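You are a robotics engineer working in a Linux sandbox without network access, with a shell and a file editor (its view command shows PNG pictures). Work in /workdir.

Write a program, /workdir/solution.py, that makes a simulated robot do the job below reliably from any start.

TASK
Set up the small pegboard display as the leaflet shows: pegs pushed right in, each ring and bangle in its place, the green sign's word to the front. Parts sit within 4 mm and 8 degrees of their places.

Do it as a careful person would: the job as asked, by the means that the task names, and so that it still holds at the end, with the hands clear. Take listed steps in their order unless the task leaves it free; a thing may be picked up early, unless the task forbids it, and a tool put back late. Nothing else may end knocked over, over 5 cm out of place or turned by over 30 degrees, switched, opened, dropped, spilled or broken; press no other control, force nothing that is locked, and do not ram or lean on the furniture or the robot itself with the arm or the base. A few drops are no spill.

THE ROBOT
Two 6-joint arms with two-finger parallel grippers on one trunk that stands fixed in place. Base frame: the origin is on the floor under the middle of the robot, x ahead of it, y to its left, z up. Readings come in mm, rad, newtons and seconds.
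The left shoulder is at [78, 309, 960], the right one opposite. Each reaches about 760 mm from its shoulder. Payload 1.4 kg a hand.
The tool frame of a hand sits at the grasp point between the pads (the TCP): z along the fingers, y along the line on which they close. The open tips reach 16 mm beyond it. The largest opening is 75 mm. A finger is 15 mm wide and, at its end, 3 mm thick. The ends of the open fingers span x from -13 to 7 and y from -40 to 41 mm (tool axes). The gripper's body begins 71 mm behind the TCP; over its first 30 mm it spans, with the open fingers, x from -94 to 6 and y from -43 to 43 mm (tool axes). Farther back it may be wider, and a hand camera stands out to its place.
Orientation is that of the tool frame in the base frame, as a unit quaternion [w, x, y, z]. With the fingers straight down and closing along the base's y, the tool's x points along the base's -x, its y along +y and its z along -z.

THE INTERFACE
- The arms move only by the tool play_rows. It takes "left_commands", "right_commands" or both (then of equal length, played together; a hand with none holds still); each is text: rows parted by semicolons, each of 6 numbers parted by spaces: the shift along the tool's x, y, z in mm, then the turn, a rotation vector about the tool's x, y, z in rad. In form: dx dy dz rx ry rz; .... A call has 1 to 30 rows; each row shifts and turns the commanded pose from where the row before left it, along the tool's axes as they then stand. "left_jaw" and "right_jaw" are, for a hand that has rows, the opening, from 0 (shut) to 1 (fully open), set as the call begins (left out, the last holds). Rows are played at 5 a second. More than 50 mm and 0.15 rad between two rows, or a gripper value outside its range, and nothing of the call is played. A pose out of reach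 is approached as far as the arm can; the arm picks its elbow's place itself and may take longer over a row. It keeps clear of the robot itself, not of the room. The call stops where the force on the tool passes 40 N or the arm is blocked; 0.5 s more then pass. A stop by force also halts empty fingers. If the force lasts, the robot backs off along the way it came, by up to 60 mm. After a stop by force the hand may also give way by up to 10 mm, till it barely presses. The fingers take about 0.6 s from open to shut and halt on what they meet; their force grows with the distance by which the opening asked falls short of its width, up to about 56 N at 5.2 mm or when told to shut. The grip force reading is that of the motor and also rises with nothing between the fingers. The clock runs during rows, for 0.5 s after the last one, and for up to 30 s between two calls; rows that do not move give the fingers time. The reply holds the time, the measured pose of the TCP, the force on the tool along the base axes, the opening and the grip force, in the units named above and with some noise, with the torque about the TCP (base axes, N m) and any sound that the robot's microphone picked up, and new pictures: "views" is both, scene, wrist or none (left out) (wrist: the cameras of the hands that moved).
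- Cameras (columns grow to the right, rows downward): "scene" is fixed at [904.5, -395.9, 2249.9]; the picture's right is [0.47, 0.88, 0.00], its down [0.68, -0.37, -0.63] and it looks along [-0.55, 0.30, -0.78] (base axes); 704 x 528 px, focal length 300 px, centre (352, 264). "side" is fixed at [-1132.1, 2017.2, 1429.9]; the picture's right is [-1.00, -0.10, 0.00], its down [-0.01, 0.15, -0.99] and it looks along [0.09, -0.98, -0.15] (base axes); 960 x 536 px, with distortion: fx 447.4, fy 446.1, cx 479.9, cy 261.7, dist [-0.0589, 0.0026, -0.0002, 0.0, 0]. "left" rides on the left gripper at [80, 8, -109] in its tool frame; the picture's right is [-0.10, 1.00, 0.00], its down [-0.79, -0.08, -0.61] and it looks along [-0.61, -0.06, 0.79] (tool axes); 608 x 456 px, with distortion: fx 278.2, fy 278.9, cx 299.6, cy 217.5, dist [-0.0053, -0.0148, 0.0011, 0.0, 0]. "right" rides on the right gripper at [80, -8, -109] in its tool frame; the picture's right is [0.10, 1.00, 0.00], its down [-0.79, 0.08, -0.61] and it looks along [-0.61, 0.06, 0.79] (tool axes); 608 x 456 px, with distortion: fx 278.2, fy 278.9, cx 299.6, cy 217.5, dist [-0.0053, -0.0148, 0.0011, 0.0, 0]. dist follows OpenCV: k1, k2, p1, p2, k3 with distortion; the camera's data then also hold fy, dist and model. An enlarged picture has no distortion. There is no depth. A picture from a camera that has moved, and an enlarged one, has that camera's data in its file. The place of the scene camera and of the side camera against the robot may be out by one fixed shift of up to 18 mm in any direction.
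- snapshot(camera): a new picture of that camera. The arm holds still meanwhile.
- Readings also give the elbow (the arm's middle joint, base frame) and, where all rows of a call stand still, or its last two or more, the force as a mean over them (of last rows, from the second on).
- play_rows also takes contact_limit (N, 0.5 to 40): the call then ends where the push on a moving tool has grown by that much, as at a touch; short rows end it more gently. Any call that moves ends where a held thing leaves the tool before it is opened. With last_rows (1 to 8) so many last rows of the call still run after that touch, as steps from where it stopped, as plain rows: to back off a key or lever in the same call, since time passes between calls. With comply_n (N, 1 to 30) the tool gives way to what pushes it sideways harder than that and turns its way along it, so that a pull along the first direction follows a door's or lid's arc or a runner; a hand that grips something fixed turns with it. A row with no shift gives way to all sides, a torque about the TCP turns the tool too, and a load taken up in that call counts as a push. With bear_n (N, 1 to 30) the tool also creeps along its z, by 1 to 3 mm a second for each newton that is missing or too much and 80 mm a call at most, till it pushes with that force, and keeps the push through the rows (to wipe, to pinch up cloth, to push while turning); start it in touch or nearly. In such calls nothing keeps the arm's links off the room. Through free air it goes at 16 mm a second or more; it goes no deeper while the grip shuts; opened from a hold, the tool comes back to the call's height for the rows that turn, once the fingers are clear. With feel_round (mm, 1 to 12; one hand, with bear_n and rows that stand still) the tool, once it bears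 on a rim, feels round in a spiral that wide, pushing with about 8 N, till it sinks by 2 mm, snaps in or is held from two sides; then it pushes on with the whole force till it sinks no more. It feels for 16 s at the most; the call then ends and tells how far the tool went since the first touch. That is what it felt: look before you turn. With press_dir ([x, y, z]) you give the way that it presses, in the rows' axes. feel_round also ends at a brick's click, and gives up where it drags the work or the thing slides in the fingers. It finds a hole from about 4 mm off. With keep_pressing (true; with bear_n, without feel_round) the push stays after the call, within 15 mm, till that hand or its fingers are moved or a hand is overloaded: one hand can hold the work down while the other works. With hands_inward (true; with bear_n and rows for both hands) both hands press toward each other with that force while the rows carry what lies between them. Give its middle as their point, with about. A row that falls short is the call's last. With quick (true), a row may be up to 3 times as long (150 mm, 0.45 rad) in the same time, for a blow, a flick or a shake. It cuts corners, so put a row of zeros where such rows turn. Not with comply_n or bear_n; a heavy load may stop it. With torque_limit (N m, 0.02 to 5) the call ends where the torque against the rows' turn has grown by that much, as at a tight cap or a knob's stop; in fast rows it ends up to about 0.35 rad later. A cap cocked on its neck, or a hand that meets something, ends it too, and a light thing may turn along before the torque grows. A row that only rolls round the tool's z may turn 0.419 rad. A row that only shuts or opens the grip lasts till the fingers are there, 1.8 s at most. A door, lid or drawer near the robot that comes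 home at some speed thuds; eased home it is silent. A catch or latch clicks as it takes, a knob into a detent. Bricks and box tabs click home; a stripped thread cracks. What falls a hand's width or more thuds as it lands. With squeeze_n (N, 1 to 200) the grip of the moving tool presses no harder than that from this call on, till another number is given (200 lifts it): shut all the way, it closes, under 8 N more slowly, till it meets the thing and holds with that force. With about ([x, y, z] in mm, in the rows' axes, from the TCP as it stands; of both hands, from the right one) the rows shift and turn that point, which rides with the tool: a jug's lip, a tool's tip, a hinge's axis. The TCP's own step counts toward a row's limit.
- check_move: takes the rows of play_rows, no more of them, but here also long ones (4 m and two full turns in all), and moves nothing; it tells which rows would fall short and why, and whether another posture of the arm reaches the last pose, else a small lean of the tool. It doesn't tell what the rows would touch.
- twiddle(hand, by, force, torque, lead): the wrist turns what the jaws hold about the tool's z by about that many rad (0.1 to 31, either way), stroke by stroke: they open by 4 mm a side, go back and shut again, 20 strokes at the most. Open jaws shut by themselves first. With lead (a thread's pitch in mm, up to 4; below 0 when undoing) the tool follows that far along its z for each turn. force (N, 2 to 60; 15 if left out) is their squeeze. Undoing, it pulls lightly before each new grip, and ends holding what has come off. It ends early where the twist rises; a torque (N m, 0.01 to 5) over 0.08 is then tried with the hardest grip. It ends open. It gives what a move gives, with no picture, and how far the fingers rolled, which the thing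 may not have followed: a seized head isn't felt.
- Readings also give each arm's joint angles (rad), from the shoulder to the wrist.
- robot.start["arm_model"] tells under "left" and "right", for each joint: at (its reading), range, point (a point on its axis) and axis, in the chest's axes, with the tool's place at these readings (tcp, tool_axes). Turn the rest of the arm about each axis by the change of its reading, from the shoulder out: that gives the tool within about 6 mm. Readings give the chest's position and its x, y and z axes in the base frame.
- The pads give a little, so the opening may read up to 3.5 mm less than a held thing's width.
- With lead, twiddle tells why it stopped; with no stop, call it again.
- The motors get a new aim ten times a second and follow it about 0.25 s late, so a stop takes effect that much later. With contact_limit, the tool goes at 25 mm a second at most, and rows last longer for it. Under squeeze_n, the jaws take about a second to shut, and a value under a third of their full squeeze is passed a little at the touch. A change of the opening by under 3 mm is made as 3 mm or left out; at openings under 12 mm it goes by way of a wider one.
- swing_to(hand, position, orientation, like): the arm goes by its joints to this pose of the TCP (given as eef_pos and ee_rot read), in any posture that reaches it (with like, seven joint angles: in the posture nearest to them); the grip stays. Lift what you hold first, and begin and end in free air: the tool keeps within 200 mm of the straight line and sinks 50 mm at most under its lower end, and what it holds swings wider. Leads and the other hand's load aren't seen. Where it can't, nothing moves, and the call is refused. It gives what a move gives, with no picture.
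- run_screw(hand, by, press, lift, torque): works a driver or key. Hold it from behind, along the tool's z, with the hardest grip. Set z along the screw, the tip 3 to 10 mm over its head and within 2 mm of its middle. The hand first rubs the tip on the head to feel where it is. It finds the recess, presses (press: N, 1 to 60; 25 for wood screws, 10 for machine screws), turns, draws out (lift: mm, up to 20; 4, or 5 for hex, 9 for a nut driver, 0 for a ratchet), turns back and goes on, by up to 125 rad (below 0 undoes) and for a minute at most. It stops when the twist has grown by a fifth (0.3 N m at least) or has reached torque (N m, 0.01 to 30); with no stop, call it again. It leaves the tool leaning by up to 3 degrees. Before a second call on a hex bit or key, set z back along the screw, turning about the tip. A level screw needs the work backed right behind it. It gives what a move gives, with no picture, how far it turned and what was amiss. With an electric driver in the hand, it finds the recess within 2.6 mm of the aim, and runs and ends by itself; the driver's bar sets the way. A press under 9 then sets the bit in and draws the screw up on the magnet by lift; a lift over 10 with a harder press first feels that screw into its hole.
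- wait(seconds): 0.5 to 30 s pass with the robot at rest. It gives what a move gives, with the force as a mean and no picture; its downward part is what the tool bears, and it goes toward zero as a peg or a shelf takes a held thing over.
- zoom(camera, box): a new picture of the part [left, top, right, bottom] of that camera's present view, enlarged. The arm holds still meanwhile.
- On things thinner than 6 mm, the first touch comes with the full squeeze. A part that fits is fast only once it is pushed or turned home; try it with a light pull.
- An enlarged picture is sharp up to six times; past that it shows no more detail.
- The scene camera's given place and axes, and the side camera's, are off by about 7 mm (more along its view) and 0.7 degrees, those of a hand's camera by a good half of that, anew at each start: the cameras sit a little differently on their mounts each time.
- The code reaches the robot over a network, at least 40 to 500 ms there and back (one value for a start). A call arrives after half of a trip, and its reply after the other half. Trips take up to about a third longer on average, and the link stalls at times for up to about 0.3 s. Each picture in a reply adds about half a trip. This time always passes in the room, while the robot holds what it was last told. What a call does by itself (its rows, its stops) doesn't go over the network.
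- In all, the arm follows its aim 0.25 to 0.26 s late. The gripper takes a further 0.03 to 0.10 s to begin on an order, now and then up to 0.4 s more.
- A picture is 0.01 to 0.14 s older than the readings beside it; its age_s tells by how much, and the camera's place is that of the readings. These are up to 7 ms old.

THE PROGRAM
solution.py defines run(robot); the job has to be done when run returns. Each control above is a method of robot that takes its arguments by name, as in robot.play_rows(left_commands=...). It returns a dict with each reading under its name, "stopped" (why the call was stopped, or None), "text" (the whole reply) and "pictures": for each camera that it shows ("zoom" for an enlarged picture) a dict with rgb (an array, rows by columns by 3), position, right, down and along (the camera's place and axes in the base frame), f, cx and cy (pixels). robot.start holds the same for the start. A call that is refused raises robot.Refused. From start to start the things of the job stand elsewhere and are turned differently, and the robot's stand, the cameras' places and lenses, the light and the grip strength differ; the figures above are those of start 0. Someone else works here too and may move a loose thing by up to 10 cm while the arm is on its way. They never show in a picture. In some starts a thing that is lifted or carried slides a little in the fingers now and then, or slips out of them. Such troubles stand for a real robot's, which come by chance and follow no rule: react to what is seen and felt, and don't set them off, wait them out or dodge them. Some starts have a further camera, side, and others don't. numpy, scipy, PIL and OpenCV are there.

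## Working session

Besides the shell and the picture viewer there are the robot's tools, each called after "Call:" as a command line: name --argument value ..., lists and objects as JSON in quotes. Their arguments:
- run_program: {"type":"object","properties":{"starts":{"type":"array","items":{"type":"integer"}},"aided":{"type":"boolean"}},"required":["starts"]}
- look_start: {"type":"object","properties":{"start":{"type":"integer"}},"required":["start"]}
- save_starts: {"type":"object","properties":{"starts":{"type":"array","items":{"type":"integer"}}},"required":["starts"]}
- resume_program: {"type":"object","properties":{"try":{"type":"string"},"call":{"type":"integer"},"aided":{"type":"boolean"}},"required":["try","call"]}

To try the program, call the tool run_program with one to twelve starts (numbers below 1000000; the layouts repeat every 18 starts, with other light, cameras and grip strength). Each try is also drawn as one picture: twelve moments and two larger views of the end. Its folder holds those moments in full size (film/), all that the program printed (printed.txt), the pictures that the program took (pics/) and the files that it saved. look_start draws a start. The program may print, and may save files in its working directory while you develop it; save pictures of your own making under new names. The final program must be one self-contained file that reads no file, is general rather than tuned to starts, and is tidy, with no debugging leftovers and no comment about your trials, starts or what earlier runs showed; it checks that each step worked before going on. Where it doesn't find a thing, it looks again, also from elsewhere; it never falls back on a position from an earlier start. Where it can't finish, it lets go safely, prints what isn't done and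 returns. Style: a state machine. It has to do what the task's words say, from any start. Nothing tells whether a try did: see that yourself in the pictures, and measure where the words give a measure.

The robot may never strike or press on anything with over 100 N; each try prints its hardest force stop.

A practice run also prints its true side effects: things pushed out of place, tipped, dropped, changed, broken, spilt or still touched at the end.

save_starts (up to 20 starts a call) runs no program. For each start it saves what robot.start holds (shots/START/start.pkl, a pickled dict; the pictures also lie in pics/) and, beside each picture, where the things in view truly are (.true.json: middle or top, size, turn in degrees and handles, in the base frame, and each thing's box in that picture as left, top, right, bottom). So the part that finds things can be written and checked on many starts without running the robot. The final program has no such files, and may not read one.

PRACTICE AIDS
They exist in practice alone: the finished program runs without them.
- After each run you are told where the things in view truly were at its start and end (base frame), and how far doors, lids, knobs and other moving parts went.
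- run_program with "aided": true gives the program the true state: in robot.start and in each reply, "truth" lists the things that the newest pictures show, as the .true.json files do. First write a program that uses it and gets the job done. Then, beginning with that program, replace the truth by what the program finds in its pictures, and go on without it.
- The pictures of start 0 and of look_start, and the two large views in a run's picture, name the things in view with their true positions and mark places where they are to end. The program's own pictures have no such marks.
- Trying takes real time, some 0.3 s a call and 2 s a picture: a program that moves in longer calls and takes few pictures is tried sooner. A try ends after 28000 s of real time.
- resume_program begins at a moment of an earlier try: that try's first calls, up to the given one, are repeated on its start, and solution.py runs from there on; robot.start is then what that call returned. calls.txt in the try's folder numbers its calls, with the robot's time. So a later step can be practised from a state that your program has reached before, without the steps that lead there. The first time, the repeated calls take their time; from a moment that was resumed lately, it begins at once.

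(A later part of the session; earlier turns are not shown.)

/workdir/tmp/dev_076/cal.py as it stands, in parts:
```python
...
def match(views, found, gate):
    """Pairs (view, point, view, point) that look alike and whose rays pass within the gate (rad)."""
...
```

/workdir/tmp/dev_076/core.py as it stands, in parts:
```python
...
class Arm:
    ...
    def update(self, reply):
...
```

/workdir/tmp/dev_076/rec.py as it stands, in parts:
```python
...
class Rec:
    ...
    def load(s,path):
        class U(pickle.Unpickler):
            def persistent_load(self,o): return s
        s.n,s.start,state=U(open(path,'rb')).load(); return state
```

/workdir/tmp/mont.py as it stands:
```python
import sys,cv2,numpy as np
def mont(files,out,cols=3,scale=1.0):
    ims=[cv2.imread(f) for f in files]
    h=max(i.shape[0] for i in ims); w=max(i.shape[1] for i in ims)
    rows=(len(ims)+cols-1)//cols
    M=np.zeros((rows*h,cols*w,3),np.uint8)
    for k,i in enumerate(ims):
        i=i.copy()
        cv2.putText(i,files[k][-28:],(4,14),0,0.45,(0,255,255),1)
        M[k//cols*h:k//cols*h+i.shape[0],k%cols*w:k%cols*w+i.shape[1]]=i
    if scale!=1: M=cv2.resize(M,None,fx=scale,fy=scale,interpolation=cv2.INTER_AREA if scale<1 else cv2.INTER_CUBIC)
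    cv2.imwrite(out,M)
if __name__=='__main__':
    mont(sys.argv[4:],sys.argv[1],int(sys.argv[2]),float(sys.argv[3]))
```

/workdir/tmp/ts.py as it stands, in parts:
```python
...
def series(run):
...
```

```bash
cd /workdir/runs/077_start144; python ../../tmp/mont.py /workdir/tmp/m.png 3 0.7 s0751.jpg s0758.jpg s0762.jpg s0772.jpg s0779.jpg s0810.jpg; cd ../../tmp; cat st.py; python st.py 077_start144 760 804 | cut -c1-220
```

```text
"readings and commands in a range of calls"
import sys,pickle,numpy as np
np.set_printoptions(precision=1,suppress=True,linewidth=200)
L=pickle.load(open('/workdir/runs/%s/log.pkl'%sys.argv[1],'rb'))
last={}
for e in L:
    if int(sys.argv[2])<=e['n']<=int(sys.argv[3]):
        k=e.get('k') or e.get('kw') or {}
        for a in('left','right'):
            if a+'_commands' in k:
                r=e['r']; rows=np.array([[float(v) for v in x.split()] for x in k[a+'_commands'].split(';')])
                q=np.array(r[a+'_joint angles'])
                print(e['n'],a[0],len(rows),'cmd',rows.sum(0)[:3],(rows.sum(0)[3:]*1000),'pos',np.array(r[a+'_eef_pos']),'dq',((q-last.get(a,q))*1000).round().astype(int),'F',np.array(r[a+'_force']).round().astype(int))
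                last[a]=q
print(q.round(2).tolist())
760 r 17 cmd [-127.7  -30.1   51.3] [   67.3   146.2 -1465. ] pos [430.6 153.6 880.2] dq [0 0 0 0 0 0 0] F [-4 -8  0]
761 r 3 cmd [ 3.7  0.3 -6.5] [1.  4.6 2. ] pos [430.3 154.4 880.9] dq [ 2  0  0 -3  3  0  2] F [0 1 0]
763 r 7 cmd [  8.6 -14.6  27.4] [-30.1  -8.6 -15.2] pos [457.3 169.4 875.5] dq [ -32  199    0 -365  159   -4  -33] F [ -8 -14   0]
764 r 3 cmd [ 4.5 -3.8 -6.1] [14.8 10.3 12.2] pos [457.7 171.1 876.3] dq [  0   9   0 -19   5   0   2] F [ 0 -1  0]
766 r 2 cmd [-2.3  5.3  2.3] [-24.8   6.1  -4. ] pos [457.4 168.5 876.9] dq [ 0  0  0 -4 14  9  7] F [4 9 0]
767 r 2 cmd [-0.1 -3.1  0.3] [13.8 -1.9  4.9] pos [457.6 167.2 867.8] dq [  0   5   0  23 -21   0  -4] F [-4 -9 -1]
768 r 2 cmd [ 4.2 -0.4 -5.3] [ 6.2 -7.6  6. ] pos [457.8 168.5 876.8] dq [  0  -1   0 -28  23  -2   5] F [ 6 11 -1]
769 r 2 cmd [-4.   0.   4.3] [-4.9 -2.7 -7.1] pos [458.4 169.5 879.7] dq [ -1   1   0 -16   7   0   0] F [-1 -3  0]
770 r 2 cmd [-4.6  1.5  4.9] [-12.3  -6.7  -4. ] pos [458.  169.7 876. ] dq [ 1  9  0 -3  2 -7 -1] F [1 3 0]
771 r 4 cmd [ 8.7 -4.7 -7.3] [21.1 13.5 12.2] pos [458.5 170.4 870.5] dq [ 0 12  0 -5 -7  2  1] F [ 2  6 -1]
773 r 2 cmd [ 2.7  3.3 -2.4] [-15.4   8.9  -2.9] pos [458.4 168.7 874.2] dq [ -1   0   0 -14  22   5   2] F [4 6 0]
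774 r 2 cmd [-5.9  1.3  5.3] [ -8.1 -11.   -8.5] pos [458.3 168.8 876.3] dq [  1  13   0 -37  28   0   2] F [3 9 0]
775 r 2 cmd [ 0.5 -2.2  0.1] [4.5 1.6 0.5] pos [459.  169.6 873.3] dq [ 0  7  0  0 -8  0 -2] F [ 5 11 -1]
776 r 2 cmd [ 3.2 -1.6 -2.5] [ 5.   2.2 10.6] pos [460.4 172.7 884. ] dq [  0   8   0 -50  21   2   5] F [ -5 -10   0]
777 r 3 cmd [-5.9  4.   4.8] [-17.6  -5.4 -11.7] pos [458.7 169.2 873.1] dq [  0  39   0 -49  48  -2   4] F [3 6 0]
778 r 3 cmd [ 3.2 -6.2 -1. ] [16.3  4.4  9.6] pos [461.9 175.3 881.8] dq [  0  28   0 -81  14   2  -2] F [-2 -3  0]
780 r 3 cmd [-3.1  1.2  1.2] [-10.1 -14.8 -13.6] pos [460.6 173.5 879.9] dq [  0   8   0 -12  20  -3  -4] F [0 1 0]
781 r 2 cmd [-0.9  0.5  0.5] [-3.2 -3.4 -6.8] pos [458.9 173.4 876.9] dq [  2  46   0 -87  54  -2   0] F [0 0 1]
782 r 2 cmd [-0.7  1.2  2.7] [-12.7  20.1   4.1] pos [459.6 172.4 873.9] dq [  0 -35   0  89 -53   9   2] F [-1 -1  0]
783 r 2 cmd [ 6.4 -5.7 -7. ] [32.2 -3.4 24.3] pos [460.8 174.8 872.1] dq [  0 -11   0  33 -38   1  -2] F [ 0  0 -2]
784 r 2 cmd [ 5.4 -0.9 -4.9] [ 4.2 11.3 -4.1] pos [461.  174.9 878.8] dq [  0   4   0 -35  26  -1  -3] F [-1 -4 -1]
785 r 2 cmd [-7.6  3.3  5.8] [-13.  -18.8  -2.5] pos [459.5 172.2 869.8] dq [ -2  -9   0  44 -12  -7   7] F [-3 -6  0]
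786 r 2 cmd [ 9.7 -3.2 -8.4] [17.1 12.9  9.6] pos [460.8 175.2 879.9] dq [  0   0   0 -32   7   0   0] F [ 2  4 -2]
787 r 3 cmd [ 0.8 -1.9  1.5] [29.3  1.2  0.8] pos [462.2 177.3 881.6] dq [   0  -75    0  156 -112    0  -23] F [-4 -8 -1]
788 r 3 cmd [-10.8   9.6   6.7] [-45.1  -8.  -24.6] pos [458.9 171.5 876.8] dq [ 2  9  0 -7 40  7  9] F [ -4 -11   0]
789 r 2 cmd [-4.1 -0.5  4.5] [-3.8  5.8  0.7] pos [458.4 174.2 871.5] dq [  4  15   0  -9 -12   3   4] F [-2 -5  2]
790 r 2 cmd [ 6.5 -2.1 -7.6] [ 4.7 15.2  7.2] pos [460.3 175.  880.2] dq [ -2  11   0 -52  31   3   3] F [-4 -9  1]
791 r 3 cmd [-1.7  0.8  2. ] [-2.9 -9.1 -0.4] pos [460.6 174.  881.1] dq [-2 -2  0 -2  6  0  0] F [-4 -9  0]
792 r 3 cmd [-2.2 -0.2  2.3] [ -0.3 -11.4   1.7] pos [460.4 173.5 875.9] dq [  0  26   0 -37  22  -6   5] F [-3 -9  1]
793 r 2 cmd [ 4.3 -0.9 -4.3] [ 3.8 -0.4 -1.6] pos [460.8 175.7 885.9] dq [  0  20   0 -75  41  -2   0] F [ 0 -1  0]
794 r 3 cmd [-0.7  0.4  2.5] [-7.7 12.1  5.6] pos [460.6 174.6 879.9] dq [  0  26   0 -33  19   3   0] F [-1 -2  1]
795 r 3 cmd [ 1.3 -0.4 -3.1] [  5.8 -10.7   3.5] pos [460.6 173.6 874.5] dq [ -2 -26   0  72 -40  -3   5] F [ 3  6 -4]
796 r 2 cmd [ 3.5 -1.7 -3. ] [11.7  0.9  4.7] pos [461.5 176.5 889.5] dq [  0   0   0 -53  26  -5  -3] F [-2 -3  2]
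797 r 8 cmd [ 16.5 -11.6 -13.4] [50.7 25.1 40.9] pos [462.  179.  890.8] dq [  2  12   0 -24  -2   3   0] F [ 1  2 -2]
798 r 7 cmd [-7.8  7.9  7.2] [ -9.9 -14.7 -31.6] pos [461.9 176.8 886.8] dq [  -2 -105    0  228 -129   -2  -19] F [-5 -9 -2]
799 r 3 cmd [-11.4   9.4   7. ] [-43.1  -6.6 -31.8] pos [457.8 169.1 867.8] dq [  0  -2   0  65 -11   6  -2] F [-3 -5 -1]
800 r 2 cmd [ 6.7 -3.  -6.3] [16.7 12.9 12.8] pos [458.4 171.6 875.5] dq [  2 -10   0  -3  -3   1  -2] F [ 3  8 -2]
801 r 2 cmd [-4.7  2.6  4.6] [-13.7   4.8 -11.4] pos [459.9 172.1 881.3] dq [ -2   2   0 -21  10   2   0] F [ 4 10  0]
802 r 2 cmd [-5.8  0.2  4.8] [ -2.2 -21.5  -6.7] pos [457.9 172.8 872.5] dq [  4  21   0 -18  11  -5  -1] F [ 5 11 -1]
803 r 2 cmd [ 8.5 -2.4 -7.5] [ 3.  26.3  5.9] pos [460.3 175.3 889.3] dq [  0   0   0 -54  30   8   1] F [ -5 -10   0]
804 r 9 cmd [-12.8  17.9 -24.1] [ 39.3 -23.6  34.5] pos [434.7 156.6 880.9] dq [  24 -227    0  473 -229   -5   40] F [ 3  9 -2]
[1.12, 1.06, 0.0, 0.94, 0.79, 2.24, -1.94]
```

View /workdir/tmp/m.png

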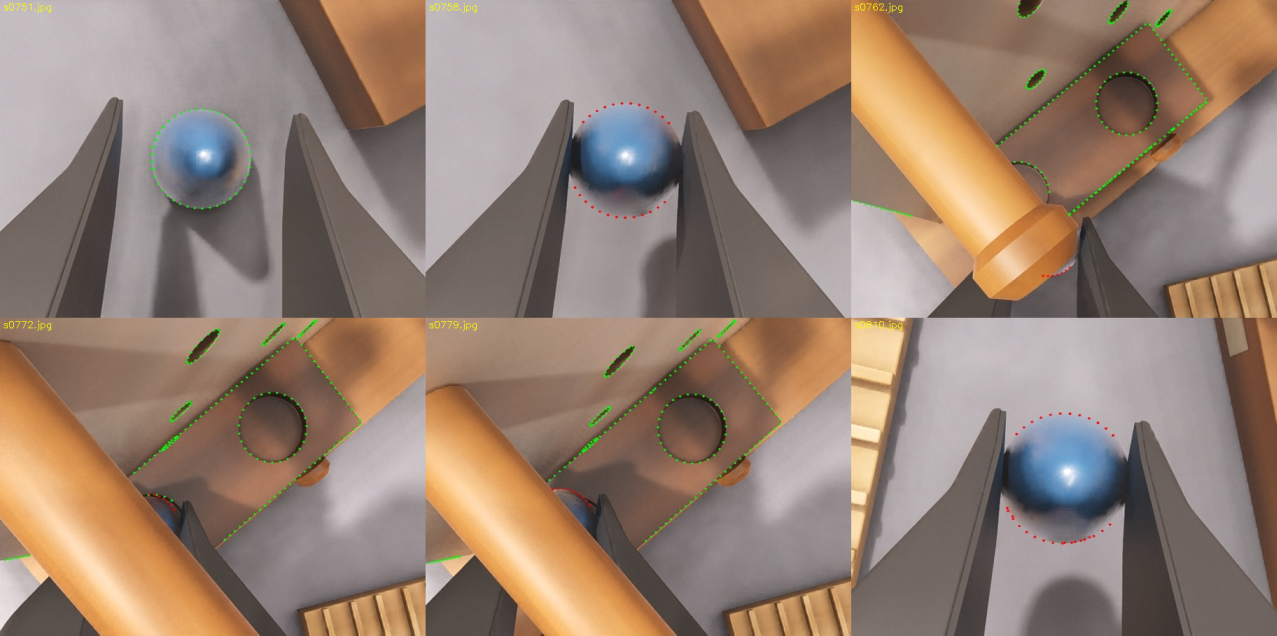

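```bash
cd /workdir/tmp; cat > el.py <<'EOT'
import sys,pickle,glob,re,numpy as np,collections
D=collections.defaultdict(list); low=[]
for pat in sys.argv[1:]:
  for f in sorted(glob.glob('/workdir/runs/%s*'%pat)):
    try: L={e['n']:e for e in pickle.load(open(f+'/log.pkl','rb'))}
    except Exception: continue
    st=''
    for l in open(f+'/log.txt'):
        w=l.split()
        if len(w)>2 and w[1].isupper() and w[1]!='TROUBLE': st=w[1]+' '+w[2]
        m=re.match(r'\[(\d+)\]\s+settle (\S+) in (\d+)',l)
        if m and int(m[3])>0 and int(m[1]) in L:
            e=L[int(m[1])]; k=e.get('k') or e.get('kw') or {}
            for a in('left','right'):
                if a+'_commands' in k:
                    q=e['r'][a+'_joint angles'][3]; D[min(round(q*10)/10,1.6)].append((float(m[2]),int(m[3])))
                    if q<0.9: low.append((f[-3:],st,round(q,2),float(m[2])))
for k in sorted(D):
    a=np.array(D[k]); print(k,len(a),'median %.1f p90 %.1f max %.1f tries %.1f'%(np.median(a[:,0]),np.percentile(a[:,0],90),a[:,0].max(),a[:,1].mean()))
seen={}
for r,s,q,v in low: seen.setdefault((r,s),[]).append((q,v))
for k,v in seen.items(): print(k,min(q for q,_ in v),[x for _,x in v])
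EOT
python el.py 064 068 070 071 072 077; sed -n '/^class Transfer/,/^def free_spots/p' ../dev/plan.py; grep -n "SHUT_IN" ../dev/*.py
```

```text
0.3 3 median 9.5 p90 12.8 max 13.7 tries 6.0
0.4 2 median 3.9 p90 5.3 max 5.6 tries 5.0
0.5 1 median 17.6 p90 17.6 max 17.6 tries 5.0
0.6 9 median 2.4 p90 3.9 max 4.1 tries 5.6
0.7 14 median 3.6 p90 8.8 max 12.5 tries 5.6
0.8 24 median 0.9 p90 2.8 max 7.7 tries 4.9
0.9 60 median 0.8 p90 2.7 max 4.1 tries 5.0
1.0 82 median 0.9 p90 2.0 max 6.5 tries 5.0
1.1 155 median 0.7 p90 2.1 max 13.7 tries 4.7
1.2 205 median 0.8 p90 1.4 max 15.7 tries 4.0
1.3 425 median 0.8 p90 1.6 max 8.8 tries 4.0
1.4 426 median 0.8 p90 1.4 max 4.3 tries 3.8
1.5 287 median 0.7 p90 1.5 max 7.7 tries 4.1
1.6 2271 median 0.7 p90 1.2 max 14.9 tries 3.4
('t64', 'PICK cone') 0.56 [0.32]
('t64', 'PICK purple') 0.83 [1.2]
('t64', 'PICK ring') 0.84 [0.91]
('t71', 'SLIDE board') 0.75 [0.62]
('t71', 'PICK cone') 0.8 [0.9]
('t78', 'PICK peg') 0.85 [0.72]
('113', 'PLACE board') 0.89 [2.67]
('114', 'PICK peg') 0.84 [0.76]
('115', 'PLACE board') 0.85 [1.06]
('116', 'PLACE cone') 0.87 [1.48, 0.54, 0.37]
('117', 'PICK shelf') 0.69 [2.02]
('118', 'PICK cone') 0.61 [2.97]
('118', 'PICK purple') 0.84 [1.02]
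('118', 'PICK ring') 0.84 [0.88]
('120', 'SLIDE board') 0.86 [1.2]
('121', 'PICK cone') 0.83 [0.98]
('121', 'PICK ring') 0.86 [0.34]
('122', 'PLACE board') 0.89 [1.11]
('122', 'PICK cone') 0.9 [0.56]
('124', 'PLACE board') 0.7 [4.55, 4.74, 3.63]
('125', 'SLIDE board') 0.73 [0.96]
('125', 'PICK cone') 0.78 [0.52]
('125', 'PLACE cone') 0.88 [1.76, 0.67, 1.94]
('129', 'PICK cone') 0.8 [1.18]
('130', 'PLACE board') 0.82 [7.68, 1.36]
('130', 'PLACE sign') 0.9 [0.65]
('132', 'PICK peg') 0.89 [0.68]
('135', 'PICK shelf') 0.67 [2.68]
('135', 'PICK ring') 0.74 [12.49, 4.08]
('136', 'PICK purple') 0.86 [0.77]
('136', 'PICK cone') 0.56 [1.04]
('136', 'PICK ring') 0.82 [0.26]
('136', 'SLIDE board') 0.83 [0.58]
('136', 'PICK shelf') 0.81 [0.98]
('138', 'SLIDE board') 0.84 [2.48]
('138', 'PLACE ring') 0.33 [3.59, 1.25, 6.12, 2.96, 3.58]
('140', 'PLACE ring') 0.81 [0.86, 0.77, 0.32, 0.51]
('141', 'PLACE sign') 0.83 [1.07]
('142', 'PLACE board') 0.69 [3.52]
('142', 'PLACE sign') 0.65 [0.72]
('143', 'SLIDE board') 0.68 [3.0]
('143', 'PICK cone') 0.64 [9.35, 3.79, 0.82]
('143', 'PICK ring') 0.65 [4.38, 7.57, 2.38]
('144', 'PLACE cone') 0.29 [4.12, 2.13, 9.48, 5.6, 13.68]
('144', 'RECOVER cone') 0.47 [17.61]
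('147', 'PICK cone') 0.83 [0.65]
('148', 'PLACE board') 0.82 [2.92]
('148', 'PLACE sign') 0.87 [0.45]
('149', 'PLACE board') 0.86 [1.41]
('149', 'PLACE sign') 0.78 [1.28]
('150', 'PICK peg') 0.83 [0.73]
class Transfer:
    """Ways to bring a thing to a station: directly, from hand to hand, or by setting it down in between.

    The solids are those of the moment; later are those that will be there when it goes on from a rest."""

    def __init__(self, bench, arms, thing, goal, later=None, ease=0.0, final=True):
        self.bench, self.arms, self.thing, self.goal, self.ease, self.final = bench, arms, thing, goal, ease, final
        self.solids = bench.solids(thing)
        self.later = self.solids if later is None else later
        self.known = {}

    def placing(self, arm, grips):
        return np.where([[g.places or not self.final] for g in grips], rate(arm, grips, self.goal, self.later, self.ease), np.inf)

    def handing(self, arm, grip):
        """The best handover to a grip that places the thing: cost, the giver's posture, the taker's grip, its like."""
        seconds = [g for g in GRIPS[self.thing.family] if (self.thing.righting if g.picks else self.final)]
        if arm not in self.known:
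            self.known[arm] = self.placing(arm.other, seconds).min(1) + self.wear(arm.other, seconds) if seconds else []
        costs, best = self.known[arm], (np.inf, None, None, None)
        for k in np.argsort(costs):
            if costs[k] + 1.5 < best[0]:
                cost, posture, like = meeting(arm, grip, seconds[k], self.thing, self.later)
                if cost + costs[k] < best[0]:
                    best = (cost + costs[k], posture, seconds[k], like)
        return best

    def wear(self, arm, grips):
        """Grips that have been tried on the thing give way to others."""
        return np.array([0.5 * self.thing.tried[arm, grip] for grip in grips])

    def onward(self, arm, grips, spent):
        """Cost of finishing from each grip without setting the thing down; hopeless ones are left out."""
        costs = self.placing(arm, grips).min(1)
        for k in np.argsort(spent):
            if np.isinf(costs[k]) and spent[k] + 3 < np.min(spent + costs):
                costs[k] = self.handing(arm, grips[k])[0] + 1
        return costs

    def going_on(self, poses, solids):
        """For each of some poses on the bench: the cost of taking the thing up there, and that of also mounting it."""
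        stations, grips = [lying(self.thing, T) for T in poses], [g for g in GRIPS[self.thing.family] if g.picks]
        station = Station([s.poses for s in stations], stations[0].way, stations[0].hovers)
        picks = [rate(arm, grips, station, solids).reshape(len(grips), len(poses), -1).min(2) for arm in self.arms]
        whole = [costs + self.onward(arm, grips, costs.min(1))[:, None] for arm, costs in zip(self.arms, picks)]
        return np.min(picks, (0, 1)), np.min(whole, (0, 1))

    def by_rest(self, keep_out=None):
        """The transfer to a free place on the bench; each place has the cost of going on from there.

        A place from which it cannot go on, or at which it cannot stay, may still bring it nearer to a good one.
        Places at which it has been before give way to others."""
        thing, foot = self.thing, self.bench.foot.pose
        spots = free_spots(thing, self.solids + self.later + (keep_out or []), foot)
        if not spots:
            raise Trouble("there is no free place for the %s" % thing.kind)

        def distances(poses, places):
            return np.linalg.norm(np.array(poses)[:, None, :3, 3] - np.reshape(places, (-1, 3)), axis=2)

        def staleness(poses):
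            return 3.0 * np.sum(distances(poses, thing.visited) < 35, 1)

        def detour(poses, costs):
            return 7 + staleness(poses) + np.min(costs + distances(poses, np.array(spots)[:, :3, 3]) / 60, 1)

        picks, costs = self.going_on(spots, self.later)
        costs = np.minimum(costs + staleness(spots), picks + detour(spots, np.minimum(costs + staleness(spots), 25)))
        if keep_out:
            passing = free_spots(thing, self.solids, foot)
            spots, costs = spots + passing, np.r_[costs, self.going_on(passing, self.solids)[0] + detour(passing, costs)]
        stations = [resting(thing, T) for T in spots]
        rests = Station([s.poses for s in stations], stations[0].way, stations[0].hovers, np.repeat(costs, len(stations[0].poses)))
        return Transfer(self.bench, self.arms, thing, rests, ease=self.ease, final=False)

    def can_take(self):
        start, grips = source(self.bench, self.thing)
        return any(np.isfinite(rate(arm, grips, start, self.solids, self.ease).min()) for arm in self.arms)

    def pick(self):
        """The best first grip: cost, arm, grip and the number of the thing's pose."""
        (start, grips), best = source(self.bench, self.thing), (np.inf, None, None, None)
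        tools = start.poses[None] @ np.array([g.pose for g in grips])[:, None]
        misses = sum(np.all(np.abs(tools - T)[..., :3, :] < [0.45, 0.45, 0.45, 20], (-1, -2)) for T in self.thing.missed)
        for arm in self.arms:
            picks = rate(arm, grips, start, self.solids, self.ease) + 4 * misses
            spent = picks.min(1) + self.wear(arm, grips)
            if np.isinf(spent.min()) or any(t.holder is arm for t in self.bench.things):
                continue
            costs = spent + self.onward(arm, grips, spent)
            k = int(np.argmin(costs))
            if costs[k] < best[0]:
                best = (costs[k], arm, grips[k], int(picks[k].argmin()))
        return best


def free_spots(thing, solids, foot):
../dev/job.py:342:            if blocked.get(step.thing) or (step.picks < 2 and taking(bench, self.arms, F, step.thing) > SHUT_IN):
../dev/plan.py:546:BOTHER, SHUT_IN = {"sign": 2.5, "shelf": 2.0, "peg": 5.0}, 3.5
../dev/plan.py:625:            total += BOTHER.get(thing.kind, 1.2) * np.clip((taking(bench, arms, F, thing, gone) - 1.5) / (SHUT_IN - 1.5), 0, 1)
```

```bash
cd /workdir; for r in 143 145 146 147 148 149 150; do echo == $r; grep -A9 "CHECK \(orange\|teal\|pink\|purple\)" runs/077_start$r/log.txt | grep "misfit\|CHECK\|sight \(orange\|teal\|pink\|purple\)  " | awk '/CHECK/{k=$3} /sight/{e=$0; sub(/.*err/,"err",e)} /misfit/{print k,$0,e}' | cut -c1-110; done; grep -h "inspect " runs/077_start14[35678]/log.txt | cut -c1-230
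```

```text
== 143
orange [1308]   misfit 0.7 mm 2.5 deg [ 0.1  -0.36 -0.55] err [-1.   0.3  0.8]
teal [1345]   misfit 1.9 mm 3.1 deg [ 1.74 -0.6  -0.44] err [ 1.3 -1.2  0.9]
pink [1380]   misfit 2.9 mm 2.5 deg [ 1.79  1.96 -1.06] err [ 49.6 -72.9   0.3]
pink [1414]   misfit 2.0 mm 2.4 deg [ 1.11 -1.39 -0.94] err [ 51.  -77.1   0.5]
purple [1513]   misfit 1.4 mm 2.9 deg [ 0.64 -0.97 -0.76] err [ 1.3 -0.8 -0. ]
== 145
orange [1058]   misfit 1.9 mm 2.4 deg [ 1.3  -1.11 -0.9 ] err [-0.1  0.8  0. ]
teal [1091]   misfit 1.8 mm 4.6 deg [ 1.68 -0.37 -0.66] err [0.3 1.4 0.6]
pink [1134]   misfit 1.4 mm 2.1 deg [ 1.34 -0.43  0.04] err [-0.7 -1.5  0.9]
purple [1173]   misfit 0.9 mm 2.5 deg [ 0.79  0.37 -0.3 ] err [-1.2 -1.6  1.4]
pink [1297]   misfit 1.5 mm 2.2 deg [ 1.07 -1.05 -0.18] err [ 0.4  0.8 -0.2]
== 146
orange [967]   misfit 1.6 mm 2.3 deg [-0.37  1.51 -0.22] err [-0.5 -0.9 -0. ]
teal [997]   misfit 2.3 mm 3.4 deg [ 1.39 -1.73 -0.5 ] err [0.  1.3 1.6]
pink [1033]   misfit 2.1 mm 2.3 deg [ 0.78  1.59 -1.06] err [ 35.5 -78.7   1. ]
purple [1096]   misfit 0.4 mm 2.2 deg [-0.25  0.   -0.31] err [-0.9 -1.   1.4]
teal [1214]   misfit 2.2 mm 2.4 deg [-0.22 -2.1  -0.49] err [0.7 1.3 0.6]
== 147
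orange [1214]   misfit 3.5 mm 2.7 deg [-2.9   1.53 -1.2 ] err [-2.1  2.2  0. ]
orange [1310]   misfit 1.8 mm 4.4 deg [-1.59 -0.61 -0.49] err [-1.4  1.8  0.9]
teal [1348]   misfit 1.3 mm 1.4 deg [ 0.34 -1.15 -0.41] err [-0.3  0.9  0.6]
pink [1382]   misfit 1.5 mm 2.5 deg [ 1.38 -0.53 -0.3 ] err [ 49.  -75.6   1.8]
purple [1414]   misfit 1.8 mm 2.1 deg [-0.85  1.4  -0.62] err [-0.  -1.2  0.5]
teal [1539]   misfit 2.3 mm 2.0 deg [-0.29 -2.28 -0.42] err [-0.7 -0.5  0.5]
== 148
orange [1158]   misfit 1.8 mm 3.6 deg [-0.51 -1.23 -1.17] err [-0.1  0.8 -1.2]
teal [1192]   misfit 1.7 mm 3.9 deg [ 1.39 -0.95 -0.42] err [1.1 1.3 0. ]
pink [1226]   misfit 1.1 mm 6.9 deg [ 0.22 -0.83 -0.7 ] err [ 35.7 -83.2  -0.1]
pink [1263]   misfit 1.8 mm 5.8 deg [ 0.23  1.62 -0.72] err [ 34.4 -79.7  -0.3]
purple [1345]   misfit 3.8 mm 3.7 deg [-3.18  2.04 -0.67] err [-1.2 -1.8  0.6]
purple [1384]   misfit 3.1 mm 2.4 deg [-2.82  1.22 -0.62] err [-1.5 -1.7  0.7]
purple [1431]   misfit 3.3 mm 3.2 deg [-3.05  0.58 -1.02] err [-0.3 -2.2  0.1]
purple [1476]   misfit 0.6 mm 2.4 deg [-0.22 -0.01 -0.57] err [-1.8 -1.8  0.6]
== 149
orange [1125]   misfit 1.1 mm 2.2 deg [ 0.97 -0.03 -0.56] err [-1.4  2.1  0. ]
teal [1156]   misfit 3.8 mm 4.6 deg [2.75 2.67 0.03] err [2.4 1.3 1.1]
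teal [1193]   misfit 0.4 mm 2.1 deg [ 0.26 -0.16 -0.23] err [-0.5 -1.4  0.9]
pink [1229]   misfit 2.2 mm 3.6 deg [ 1.06  1.77 -0.62] err [ 42.5 -76.7   0.3]
purple [1262]   misfit 0.9 mm 2.2 deg [ 0.41 -0.12 -0.76] err [ 1.2 -0.2 -0.2]
pink [1504]   misfit 2.6 mm 2.4 deg [ 0.03  2.57 -0.21] err [ 41.8 -76.   -0.1]
== 150
orange [1098]   misfit 1.5 mm 2.2 deg [ 1.08  1.   -0.41] err [-1.2  1.5  0.4]
teal [1129]   misfit 1.3 mm 5.0 deg [ 1.25  0.04 -0.48] err [-0.4  1.3  1.5]
pink [1167]   misfit 0.8 mm 2.1 deg [-0.13 -0.78 -0.22] err [ 26.7 -88.1   0.8]
purple [1204]   misfit 1.9 mm 2.1 deg [-0.49  1.57 -1.  ] err [-0.4 -1.2  0.5]
[1198]   inspect board 1.8/1 peg 1.2/2 peg 1.9/3 peg 1.2/2 peg 2.4/2 peg 1.5/2 peg 1.0/2 shelf 2.2/3 cone 1.4/1 cone 0.4/1 ring 0.3/1 ring 0.1/2
[1268]   inspect board 2.0/1 peg 1.2/2 peg 1.7/3 peg 0.6/2 peg 0.8/2 peg 1.2/3 peg 3.2/2 shelf 2.2/3 cone 1.3/1 cone 0.4/1 ring 0.3/0 ring 0.2/1
[1696]   inspect board 1.9/1 peg 1.2/2 peg 1.9/3 peg 1.2/2 peg 1.4/2 peg 1.5/3 peg 1.2/2 shelf 2.2/3 cone 1.4/1 cone 0.2/1 ring 0.1/0 ring 0.2/1 orange 2.0/3 teal 1.7/3 pink 2.0/2 purple 2.0/2 sign 0.8/0
[1801]   inspect board 1.9/1 peg 3.2/3 peg 1.6/3 peg 1.1/3 peg 1.0/2 peg 0.9/3 peg 1.2/2 shelf 2.6/3 cone 1.9/1 cone 1.4/1 ring 0.6/0 ring 0.2/0 orange 2.1/2 teal 2.4/3 pink 2.2/4 purple 2.4/2 sign 1.4/0
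[1025]   inspect board 1.3/1 peg 1.7/2 peg 1.7/4 peg 1.6/3 peg 1.2/2 peg 1.9/2 peg 1.1/2 shelf 2.7/3 cone 1.4/1 cone 2.4/1 ring 0.1/2 ring 0.3/0
[1293]   inspect board 2.0/1 peg 2.0/2 peg 1.9/4 peg 1.8/3 peg 1.0/3 peg 1.4/3 peg 1.2/3 shelf 3.3/3 cone 1.6/1 cone 2.3/1 ring 0.5/1 ring 0.1/0 orange 2.8/3 teal 2.8/3 pink 3.7/2 purple 2.6/2 sign 2.8/1
[928]   inspect board 1.2/1 peg 1.8/4 peg 1.7/3 peg 1.4/3 peg 0.9/3 peg 1.0/2 peg 1.3/2 shelf 2.3/3 cone 1.1/1 cone 1.2/1 ring 0.2/2 ring 0.1/0
[1210]   inspect board 1.1/0 peg 2.1/3 peg 2.7/3 peg 2.4/3 peg 1.3/3 peg 1.8/3 peg 1.3/2 shelf 1.7/4 cone 0.7/0 cone 3.1/0 ring 0.6/5 ring 0.3/3 orange 1.2/2 teal 3.4/3 pink 1.6/2 purple 1.5/4 sign 0.8/0
[1172]   inspect board 1.6/1 peg 1.6/3 peg 1.7/3 peg 1.2/3 peg 1.5/2 peg 1.6/2 peg 1.4/2 shelf 1.7/3 cone 1.6/1 cone 0.8/1 ring 0.2/1 ring 0.3/1
[1266]   inspect board 2.2/1 peg 1.6/3 peg 1.7/3 peg 1.1/3 peg 0.9/3 peg 0.5/2 peg 0.6/2 shelf 3.0/3 cone 1.8/1 cone 1.1/1 ring 0.4/0 ring 0.6/0
[1535]   inspect board 2.5/1 peg 1.7/3 peg 2.0/3 peg 2.0/3 peg 0.8/2 peg 1.5/3 peg 1.3/3 shelf 2.2/3 cone 2.0/1 cone 1.0/1 ring 0.7/1 ring 0.5/2 orange 2.0/4 teal 3.5/1 pink 1.5/3 purple 2.3/1 sign 1.8/1
[1119]   inspect board 1.0/0 peg 1.6/3 peg 1.6/3 peg 0.9/3 peg 1.0/2 peg 0.9/2 peg 0.9/3 shelf 2.0/3 cone 1.2/1 cone 1.9/1 ring 0.2/0 ring 0.6/1
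[1601]   inspect board 1.1/1 peg 2.0/3 peg 2.0/3 peg 1.3/3 peg 0.9/3 peg 1.7/3 peg 0.9/3 shelf 2.4/3 cone 1.4/1 cone 1.2/1 ring 0.5/1 ring 0.2/1 orange 1.6/2 teal 2.2/3 pink 2.1/2 purple 2.4/2 sign 2.6/0
[1713]   inspect board 0.9/0 peg 2.0/3 peg 1.6/4 peg 1.4/3 peg 0.9/3 peg 1.2/3 peg 2.1/3 shelf 2.7/3 cone 1.9/1 cone 1.6/1 ring 0.1/0 ring 0.1/1 orange 1.3/2 teal 1.9/3 pink 2.1/4 purple 2.0/2 sign 2.8/0
[1798]   inspect board 1.0/0 peg 2.0/3 peg 1.8/5 peg 1.7/3 peg 1.2/3 peg 2.0/3 peg 1.3/3 shelf 2.3/3 cone 2.0/1 cone 1.8/1 ring 0.1/1 ring 0.1/1 orange 1.7/2 teal 2.4/2 pink 1.0/3 purple 2.0/2 sign 1.9/1
```

```bash
cd /workdir/tmp; export OMP_NUM_THREADS=1 OPENBLAS_NUM_THREADS=1; cat > ff.py <<'EOT'
"final offsets in the foot frame"
from ts import *
import glob
np.set_printoptions(precision=1,suppress=True,linewidth=250,sign=' ')
for pat in sys.argv[1:]:
  for f in sorted(glob.glob('/workdir/runs/%s*'%pat)):
    last={}
    for e,F,out in series(f.split('/')[-1]): last.update(out)
    print(f[-3:],' '.join('%s:%.1f'%(k,np.linalg.norm(v)) for k,v in sorted(last.items())))
    print('    ',*[k+str(last[k]) for k in 'B0 S0 c0 c1 r0 r1'.split() if k in last])
EOT
python ff.py 077; awk -F'[][]' '$2>=1324' ../runs/077_start150/log.txt | head -24 | cut -c1-150; python st.py 077_start150 1324 1352 | cut -c1-200
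```

```text
143 B0:1.2 S0:2.7 b0:2.8 b1:1.0 b2:2.1 b3:1.5 c0:2.5 c1:2.5 p0:2.8 p1:2.6 p2:1.7 p3:3.5 p4:2.7 p5:2.2 r0:2.5 r1:2.5
     B0[-1.   0.1  0.5] S0[-1.  -0.4 -2.5] c0[-1.5 -0.4 -2. ] c1[-1.4  0.1 -2. ] r0[-1.5 -0.4 -2. ] r1[-1.4  0.1 -2. ]
144 B0:1.1 S0:1.5 c0:3.8 p0:1.6 p1:1.9 p2:2.1 p3:2.6 p4:1.9 p5:3.2
     B0[-0.5  0.8  0.5] S0[-0.2  0.1 -1.5] c0[ 0.2  2.4  3. ]
145 B0:1.2 G0:2.5 S0:2.5 b0:3.0 b1:2.6 b2:2.4 b3:1.2 c0:2.2 c1:2.3 p0:2.3 p1:2.8 p2:2.2 p3:3.5 p4:4.4 p5:2.8 r0:2.8 r1:2.9
     B0[-0.7 -0.9  0.5] S0[-0.1 -0.3 -2.5] c0[-0.5  0.9 -2. ] c1[-0.4  1.2 -2. ] r0[-1.9  0.5 -2. ] r1[-1.2  1.7 -2. ]
146 B0:1.7 S0:3.1 b0:2.7 b1:3.3 b2:3.0 b3:1.4 c0:4.6 c1:6.6 p0:3.7 p1:3.3 p2:2.5 p3:3.4 p4:3.5 p5:3.4 r0:4.6 r1:6.6
     B0[-1.5  0.3  0.5] S0[-1.7  0.7 -2.5] c0[-3.8  1.8 -2. ] c1[-5.8  0.3 -3. ] r0[-3.8  1.8 -2. ] r1[-5.8  0.3 -3. ]
147 B0:1.8 S0:3.7 b0:3.8 b1:3.7 b3:2.9 c0:5.3 c1:5.1 p0:3.5 p1:3.2 p2:2.3 p3:3.5 p4:4.3 p5:4.2 r0:5.9 r1:5.6
     B0[-1.6 -0.6  0.5] S0[-1.5 -2.3 -2.5] c0[-4.2 -1.2 -3. ] c1[-4.  -2.4 -2. ] r0[-5.1 -0.7 -3. ] r1[-4.9 -1.9 -2. ]
148 B0:1.7 S0:2.9 b0:3.2 b1:3.2 b3:2.1 c0:2.5 c1:3.2 p0:3.3 p1:3.2 p2:3.4 p3:3.7 p4:3.9 p5:3.8 r0:3.0 r1:3.2
     B0[-1.6  0.4  0.5] S0[-1.5 -0.2 -2.5] c0[-1.5 -0.3 -2. ] c1[-2.5  0.4 -2. ] r0[-1.9 -1.3 -2. ] r1[-2.5  0.4 -2. ]
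149 B0:1.4 S0:2.5 b0:1.4 b1:1.8 b3:1.3 c0:2.1 c1:2.8 p0:3.1 p1:2.5 p2:1.9 p3:3.4 p4:2.6 p5:2.8 r0:2.3 r1:2.8
     B0[-1.1  0.7  0.5] S0[ 0.2 -0.  -2.5] c0[-0.3 -0.7 -2. ] c1[ 0.2  2.  -2. ] r0[-1.1 -0.2 -2. ] r1[-1.1  1.6 -2. ]
150 B0:1.1 S0:3.0 b0:1.6 b1:1.2 b3:1.7 c0:2.7 c1:3.8 p0:2.8 p1:2.4 p2:2.0 p3:2.4 p4:3.2 p5:2.5 r0:2.6 r1:3.7
     B0[-1.  -0.3  0.5] S0[ 0.4 -1.6 -2.5] c0[ 0.4 -1.8 -2. ] c1[-0.3 -3.2 -2. ] r0[-0.5 -1.5 -2. ] r1[-1.3 -2.9 -2. ]
[1324]   sight sign   sup 0.92/0.92 n 316 d [ 0.4 -0.5 -0.3] [ 0.1 -0.2  0.2] 
[1324]   inspect board 1.6/1 peg 1.7/3 peg 2.0/3 peg 1.5/3 peg 1.1/3 peg 1.3/3 peg 1.3/3 shelf 3.0/3 cone 0.4/1 cone 1.2/1 ring 0.3/1 ring 0.3/3 orang
[1324] CHOOSE  2186s
[1324] TIDY  2186s
[1325]   grip left 0.0
[1329]   sight board   sup 0.87/0.95 n 91 d [ 0.2 -2.5  0.2] [-0.1 -0.1 -0.3] err [ 0.3 -0.6  0.6]
[1329]   sight shelf   sup 0.96/0.91 n 148 d [-0.2 -0.1 -0.1] [-0.3  0.3 -0.1] err [ 1.  -1.   0.5]
[1333]   settle 0.72 in 2
[1337] CHOOSE cone 2201s
[1337] TIDY  2201s
[1338]   grip left 0.0
[1341]   sight board   sup 0.83/0.98 n 110 d [ 0.1 -0.3 -0.2] [-0.1  0.3 -0.1] err [ 0.4 -0.9  0.3]
[1341]   sight shelf   sup 0.98/0.95 n 167 d [-0.3  0.5  0.1] [ 0.1 -0.3 -0.6] err [ 0.2 -0.6  0.6]
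[1357]   settle 0.60 in 14
[1361] CHOOSE cone 2219s
[1361] INSPECT  2219s
[1365]   sight board   sup 0.79/0.97 n 220 d [ 0.3  0.6 -0. ] [-0. -0.  0.] err [ 0.7 -0.3  0.3]
[1368]   sight board   sup 0.89/0.94 n 303 d [-0.   1.8 -0.1] [ 0.2 -0.2  0.4] err [0.7 1.4 0.2]
[1372]   sight peg   sup 0.75/0.85 n 95 d [ 0.   0.1 -0. ] [ 0.  -0.1 -0.1] err [0.9 2.6 0.7]
[1376]   sight peg   sup 0.66/0.80 n 194 d [ 0.1  0.2 -0.1] [ 0.1 -0.2 -0.2] err [0.4 1.6 0.8]
[1380]   sight peg   sup 0.78/0.90 n 259 d [ 0.3 -0.2 -0.4] [ 0.1 -0.2 -0.1] err [ 1.6  1.  -0.2]
[1384]   sight peg   sup 0.61/0.69 n 223 d [ 0.3 -0.1  0. ] [-0.   0.   0.2] err [-0.1  1.1  0.7]
[1388]   sight peg   sup 0.61/0.79 n 271 d [-0.3 -0.1  0.3] [ 0.  -0.1  0.2] err [0.6 1.4 0.6]
[1392]   sight peg   sup 0.50/0.69 n 102 d [-0.1 -0.1  0.2] [-0.1  0.3 -0.1] err [0.7 1.  0.4]
1325 l 5 cmd [-0.9 -1.  -1.2] [ 1.7 -4.5  0.5] pos [303.   27.7 946.5] dq [0 0 0 0 0 0 0] F [1 0 1]
1326 r 16 cmd [  -5.5 -340.5 -299.9] [1212.7   -2.2  515. ] pos [ 241.5 -414.3 1086.8] dq [0 0 0 0 0 0 0] F [ 2  0 -2]
1327 l 9 cmd [ 72.7   6.3 104.7] [187.5 285.4 430.8] pos [372.8 107.1 884.9] dq [-319  147    0    7  -18 -234 -461] F [-1  2  2]
1328 l 3 cmd [-1.5  2.9 -4. ] [-14.5  -5.5 -12.7] pos [372.2 106.8 884.3] dq [ 1  3  0  0  0  0 -2] F [ 1 -2  0]
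1330 l 7 cmd [  3.7 -19.9  35.9] [21.6  9.1 19.6] pos [386.1 114.8 854. ] dq [ -48   82    0   32 -146  -26  -66] F [-2  0  2]
1331 l 8 cmd [-6.2  3.7 27.5] [ -1.7 -18.1 -13.7] pos [407.2 120.4 835.7] dq [ -58   70    0   -6 -126  -28  -73] F [-3  2  1]
1332 l 2 cmd [ 1.4 -0.6  1.9] [ 5.4  9.3 -3.1] pos [408.5 121.7 834.6] dq [-5  3  0 -1 -2 -2 -2] F [-3  3  2]
1333 l 2 cmd [-2.7  4.5 -1.6] [ -1.  -12.8 -12.6] pos [410.8 120.5 835.2] dq [ -5   0   0  -6   0 -10  -4] F [-1  0 -1]
1334 l 12 cmd [ 0.   4.5 10.7] [-4.7 -2.  13.5] pos [419.5 123.3 834.9] dq [-23  11   0 -12 -15 -16 -38] F [-2  2  1]
1335 l 12 cmd [  3.5  -3.6 -15.6] [-7.4  8.7  0.4] pos [411.7 118.6 835.8] dq [ 24 -12   0  12  10   9  24] F [ 2 -3 -5]
1336 l 7 cmd [  2.2  -1.4 -29.4] [-3.8 10.1  1.3] pos [386.6 115.7 853. ] dq [ 63 -74   0  14 135  38  91] F [ 1  0 -3]
1337 l 7 cmd [ -4.4  20.2 -32.3] [ -8.   -7.2 -12. ] pos [373.4 108.5 884.8] dq [ 44 -82   0 -42 165  19  61] F [ 1  1 -3]
1338 l 5 cmd [ 0.6 -5.2  3.9] [11.4  3.  10.4] pos [373.4 108.5 884.5] dq [ 0  0  0  0 -1  0 -1] F [ 1  1 -1]
1339 l 7 cmd [-71.2  -0.2  -0.2] [-2.5  3.9  5. ] pos [397.1  40.8 889.7] dq [  52  213    0 -357  183   21   69] F [-1  6  1]
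1340 l 3 cmd [-0.5  3.8 -1.7] [ -1.1 -12.4 -10.4] pos [397.4  40.4 890.7] dq [ 0 -2  0 -4  5  0  0] F [ 0 -1  0]
1342 l 7 cmd [  1.1 -24.2  37.9] [15.3  6.1  9.7] pos [412.2  42.7 858.1] dq [ -33   79    0   25 -143   -8  -41] F [-2 -1  2]
1343 l 7 cmd [ 2.4 -1.  27.4] [ 0.9 -8.4 12.9] pos [431.4  50.5 838.4] dq [ -47   51    0   12 -115  -23  -83] F [ 0 -2  2]
1344 l 2 cmd [-1.1  2.3  1.5] [-12.1   5.1 -14.5] pos [432.4  50.7 837.5] dq [-2  3  0  0 -7  0  2] F [-1 -1  1]
1345 l 2 cmd [ 1.9  2.1 -2. ] [14.2  1.3  1.6] pos [432.1  52.6 836.6] dq [-3 -2  0  5  0 -2 -2] F [ 1 -2  0]
1346 l 2 cmd [-2.9  1.2  1.2] [ -6.7 -14.6 -16.9] pos [433.9  52.  836. ] dq [ -4   0   0   2 -12  -5   2] F [ 0 -2 -1]
1347 l 2 cmd [ 1.5 -2.1 -3.3] [ 1.1  8.7 36. ] pos [432.2  51.1 835.7] dq [ 5  0  0  1  1  0 -9] F [ 1 -2  0]
1348 l 2 cmd [1.7 3.6 2.3] [-11.8   5.4  -7. ] pos [433.4  53.5 836.2] dq [-5  0  0  2  0  2 -8] F [ 0  0 -1]
1349 l 2 cmd [-4.3 -2.1 -1.4] [  1.8 -16.5  -9.2] pos [432.9  52.7 835.7] dq [2 2 0 0 0 0 0] F [ 0  1 -1]
1350 l 2 cmd [-0.8  5.  -1.6] [ -4.8  -5.4 -12.2] pos [433.9  51.6 836.7] dq [ 0 -2  0  0 -8  0  0] F [ 3 -6 -2]
1351 l 2 cmd [ 4.8 -7.1  2.1] [21.2 16.6 26.6] pos [432.3  53.1 835.9] dq [ 0  0  0  0 12  0  0] F [ 0  0 -1]
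1352 l 2 cmd [-2.7  2.7  0.3] [-15.2  -7.9  -8.6] pos [432.7  53.1 835.9] dq [ 0  0  0  0 -2  0  0] F [-1  0  0]
[0.9, 0.7, 0.0, 1.79, 0.22, 2.4, -0.57]
```

```bash
cd /workdir; for r in 143 146 149 150; do echo == $r; grep -B8 -A14 "TROUBLE" runs/077_start$r/log.txt | cut -c1-150 | grep -v settle; done | head -130
```

```text
== 143
[928]   ! left None stops so far: 1
[929]   ! left None stops so far: 1
[930]   ! left None stops so far: 1
[931]   ! left None stops so far: 1
[932]   ! left None stops so far: 1
[932]   grip left 0.0
[933]   ! left None stops so far: 1
[933]   TROUBLE the ring is not where it was ['pick']
[933] RECOVER ring 1734s
[934]   ! left None stops so far: 1
[935]   ! left None stops so far: 1
[935] SEARCH ring 1735s
[936]   ! left None stops so far: 1
[937]   ! left None stops so far: 1
[939]   ! left None stops so far: 1
[940]   ! left None stops so far: 1
[942]   ! left None stops so far: 1
[943]   ! left None stops so far: 1
[944] CHOOSE ring 1751s
[944] PICK ring 1751s
[945]   ! left None stops so far: 1
[946]   ! left None stops so far: 1
--
[1518] PICK sign 2350s
[1519]   ! right None stops so far: 1
[1520]   ! left None stops so far: 1
[1521]   ! left None stops so far: 1
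[1522]   ! right None stops so far: 1
[1523]   ! right None stops so far: 1
[1524]   sight sign  FAILED sup 0.13/0.41 n 63 d [-0.3  0.  -0.2] [-0.  -0.  -1.5] 
[1524]   sight sign  FAILED sup 0.13/0.40 n 63 d [-0.3 -0.5 -0.2] [-0.  -0.  -1.6] 
[1524]   TROUBLE the sign is not where it was ['pick', 'approach']
[1524] RECOVER sign 2359s
[1525]   ! right None stops so far: 1
[1525] SEARCH sign 2360s
[1526]   ! right None stops so far: 1
[1527]   ! left None stops so far: 1
[1528]   ! left None stops so far: 1
[1529]   ! left None stops so far: 1
[1531]   ! left None stops so far: 1
[1532]   ! left None stops so far: 1
[1533]   ! right None stops so far: 1
[1534]   ! right None stops so far: 1
[1536]   ! right None stops so far: 1
[1537]   ! left None stops so far: 1
[1538]   ! left None stops so far: 1
== 146
[594] CHECK shelf 1306s
[596]   sight board   sup 0.98/1.00 n 159 d [-1.9 -2.5  0.3] [ 0.2 -0.5 -0.3] err [-0.2 -1.7 -0.5]
[596]   sight shelf   sup 0.94/0.94 n 217 d [ 0.3 -0.5 -1.9] [ 1.1 -2.4 -0.2] err [-0.3 -1.6 -0.8]
[596]   misfit 2.0 mm 2.7 deg [ 0.04 -0.55 -1.92]
[596] CHOOSE shelf 1307s
[596] PICK cone 1307s
[602]   sight cone  FAILED sup 0.00/0.00 n 41 d [ 0. -0. -0.] [-0. -0.  0.] err [-38.7 -36.3  -0.4]
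[602]   sight cone  FAILED sup 0.00/0.00 n 41 d [-1.8  2.1  0. ] [ 0.  0. -0.] err [-40.5 -34.2  -0.4]
[602]   TROUBLE the cone is not where it was ['pick', 'approach']
[602] RECOVER cone 1317s
[603] SEARCH cone 1317s
[613] CHOOSE cone 1336s
[613] PICK cone 1336s
[617]   sight cone   sup 0.91/0.70 n 54 d [ 1.2 -0.2  0.1] [-0. -0. -0.] err [-0.  -0.2  1.5]
[620]   sight cone   sup 0.92/0.86 n 51 d [ 0.1 -0.2  0.4] [-0.2 -0.  -0. ] err [ 0.  -0.5  1.9]
[624]   grip left 26.3
[626]   by left 2
[626] CARRY cone 1349s
[628]   sight cone held  sup 0.69/0.69 n 26 d [0.4 0.7 0.2] [-0.1 -0.1 -0.1] err [-0.3 -1.1  2.1]
[628] PLACE cone 1351s
[631]   sight board   sup 0.89/0.92 n 64 d [1.5 1.7 0.5] [ 0.1 -0.   0.3] err [ 1.4 -0.   0. ]
[631]   sight shelf   sup 0.97/0.96 n 192 d [ 0.1  0.2 -0.3] [-0.5  0.8 -0.2] err [ 1.2  0.  -0.6]
== 149
[941]   ! left None stops so far: 1
[942]   ! right None stops so far: 1
[943]   ! left None stops so far: 1
[944]   ! left None stops so far: 1
[945]   sight ring   sup 0.66/0.90 n 164 d [ 1.  -2.3 -0.4] [0.1 0.3 0.2] err [-0.9 -0.6  0.6]
[946]   ! left None stops so far: 1
[947]   ! left None stops so far: 1
[948]   sight ring  FAILED sup 0.00/0.02 n 169 d [1.3 0.7 0. ] [-0. -0. -0.] err [-68.6  29.1   0.7]
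[948]   TROUBLE the ring is not where it was ['pick', 'approach']
[948] RECOVER ring 1883s
[949]   ! left None stops so far: 1
[949] SEARCH ring 1884s
[950]   ! left None stops so far: 1
[951]   ! left None stops so far: 1
[953]   ! left None stops so far: 1
[954]   ! left None stops so far: 1
[956]   ! left None stops so far: 1
[957]   ! left None stops so far: 1
[958] CHOOSE ring 1899s
[958] PICK ring 1899s
[959]   ! left None stops so far: 1
[960]   ! left None stops so far: 1
[961]   ! left None stops so far: 1
== 150
[706] CHECK shelf 1465s
[708]   sight board   sup 0.90/0.97 n 182 d [-1.7 -1.5  0.3] [ 0.2 -0.6 -0.1] err [-0.1 -1.5  0.3]
[708]   sight shelf   sup 0.91/0.86 n 211 d [ 1.3 -0.9 -1.8] [ 0.8 -2.6  0.1] err [-0.1 -1.5  0. ]
[708]   misfit 2.4 mm 2.7 deg [ 0.92 -1.23 -1.82]
[708] CHOOSE shelf 1467s
[708] PICK cone 1467s
[713]   sight cone  FAILED sup 0.00/0.00 n 51 d [-0.   0.4  0. ] [ 0. -0. -0.] err [ 45.9 -69.6   0.2]
[713]   sight cone  FAILED sup 0.00/0.00 n 51 d [-0.4  0.4  0. ] [-0.  0.  0.] err [ 45.6 -69.6   0.2]
[713]   TROUBLE the cone is not where it was ['pick', 'approach']
[713] RECOVER cone 1476s
[714] SEARCH cone 1477s
[724] CHOOSE cone 1499s
[724] PICK cone 1499s
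[730]   sight cone   sup 0.91/0.83 n 54 d [-0.9 -1.4  0.3] [-0. -0. -0.] err [-0.9 -1.4  0.8]
[733]   sight cone   sup 0.88/0.88 n 52 d [0.4 0.3 0.7] [-0.1 -0.1 -0.1] err [-0.5 -1.1  1.6]
[738]   grip left 26.9
[740]   by left 3
[740] CARRY cone 1520s
[742]   sight cone held  sup 0.94/0.94 n 34 d [ 1.   0.8 -0.1] [-0.1  0.4 -0.1] err [ 0.7 -0.5  2. ]
[742] PLACE cone 1522s
[745]   sight board   sup 0.91/0.91 n 75 d [ 1.6  0.7 -0.1] [0.1 0.  0. ] err [ 1.5 -0.7  0.2]
[745]   sight shelf   sup 0.97/0.95 n 130 d [-0.4  0.1  0.3] [ 0.6 -0.1  0.2] err [ 1.1 -0.6  0.2]
```

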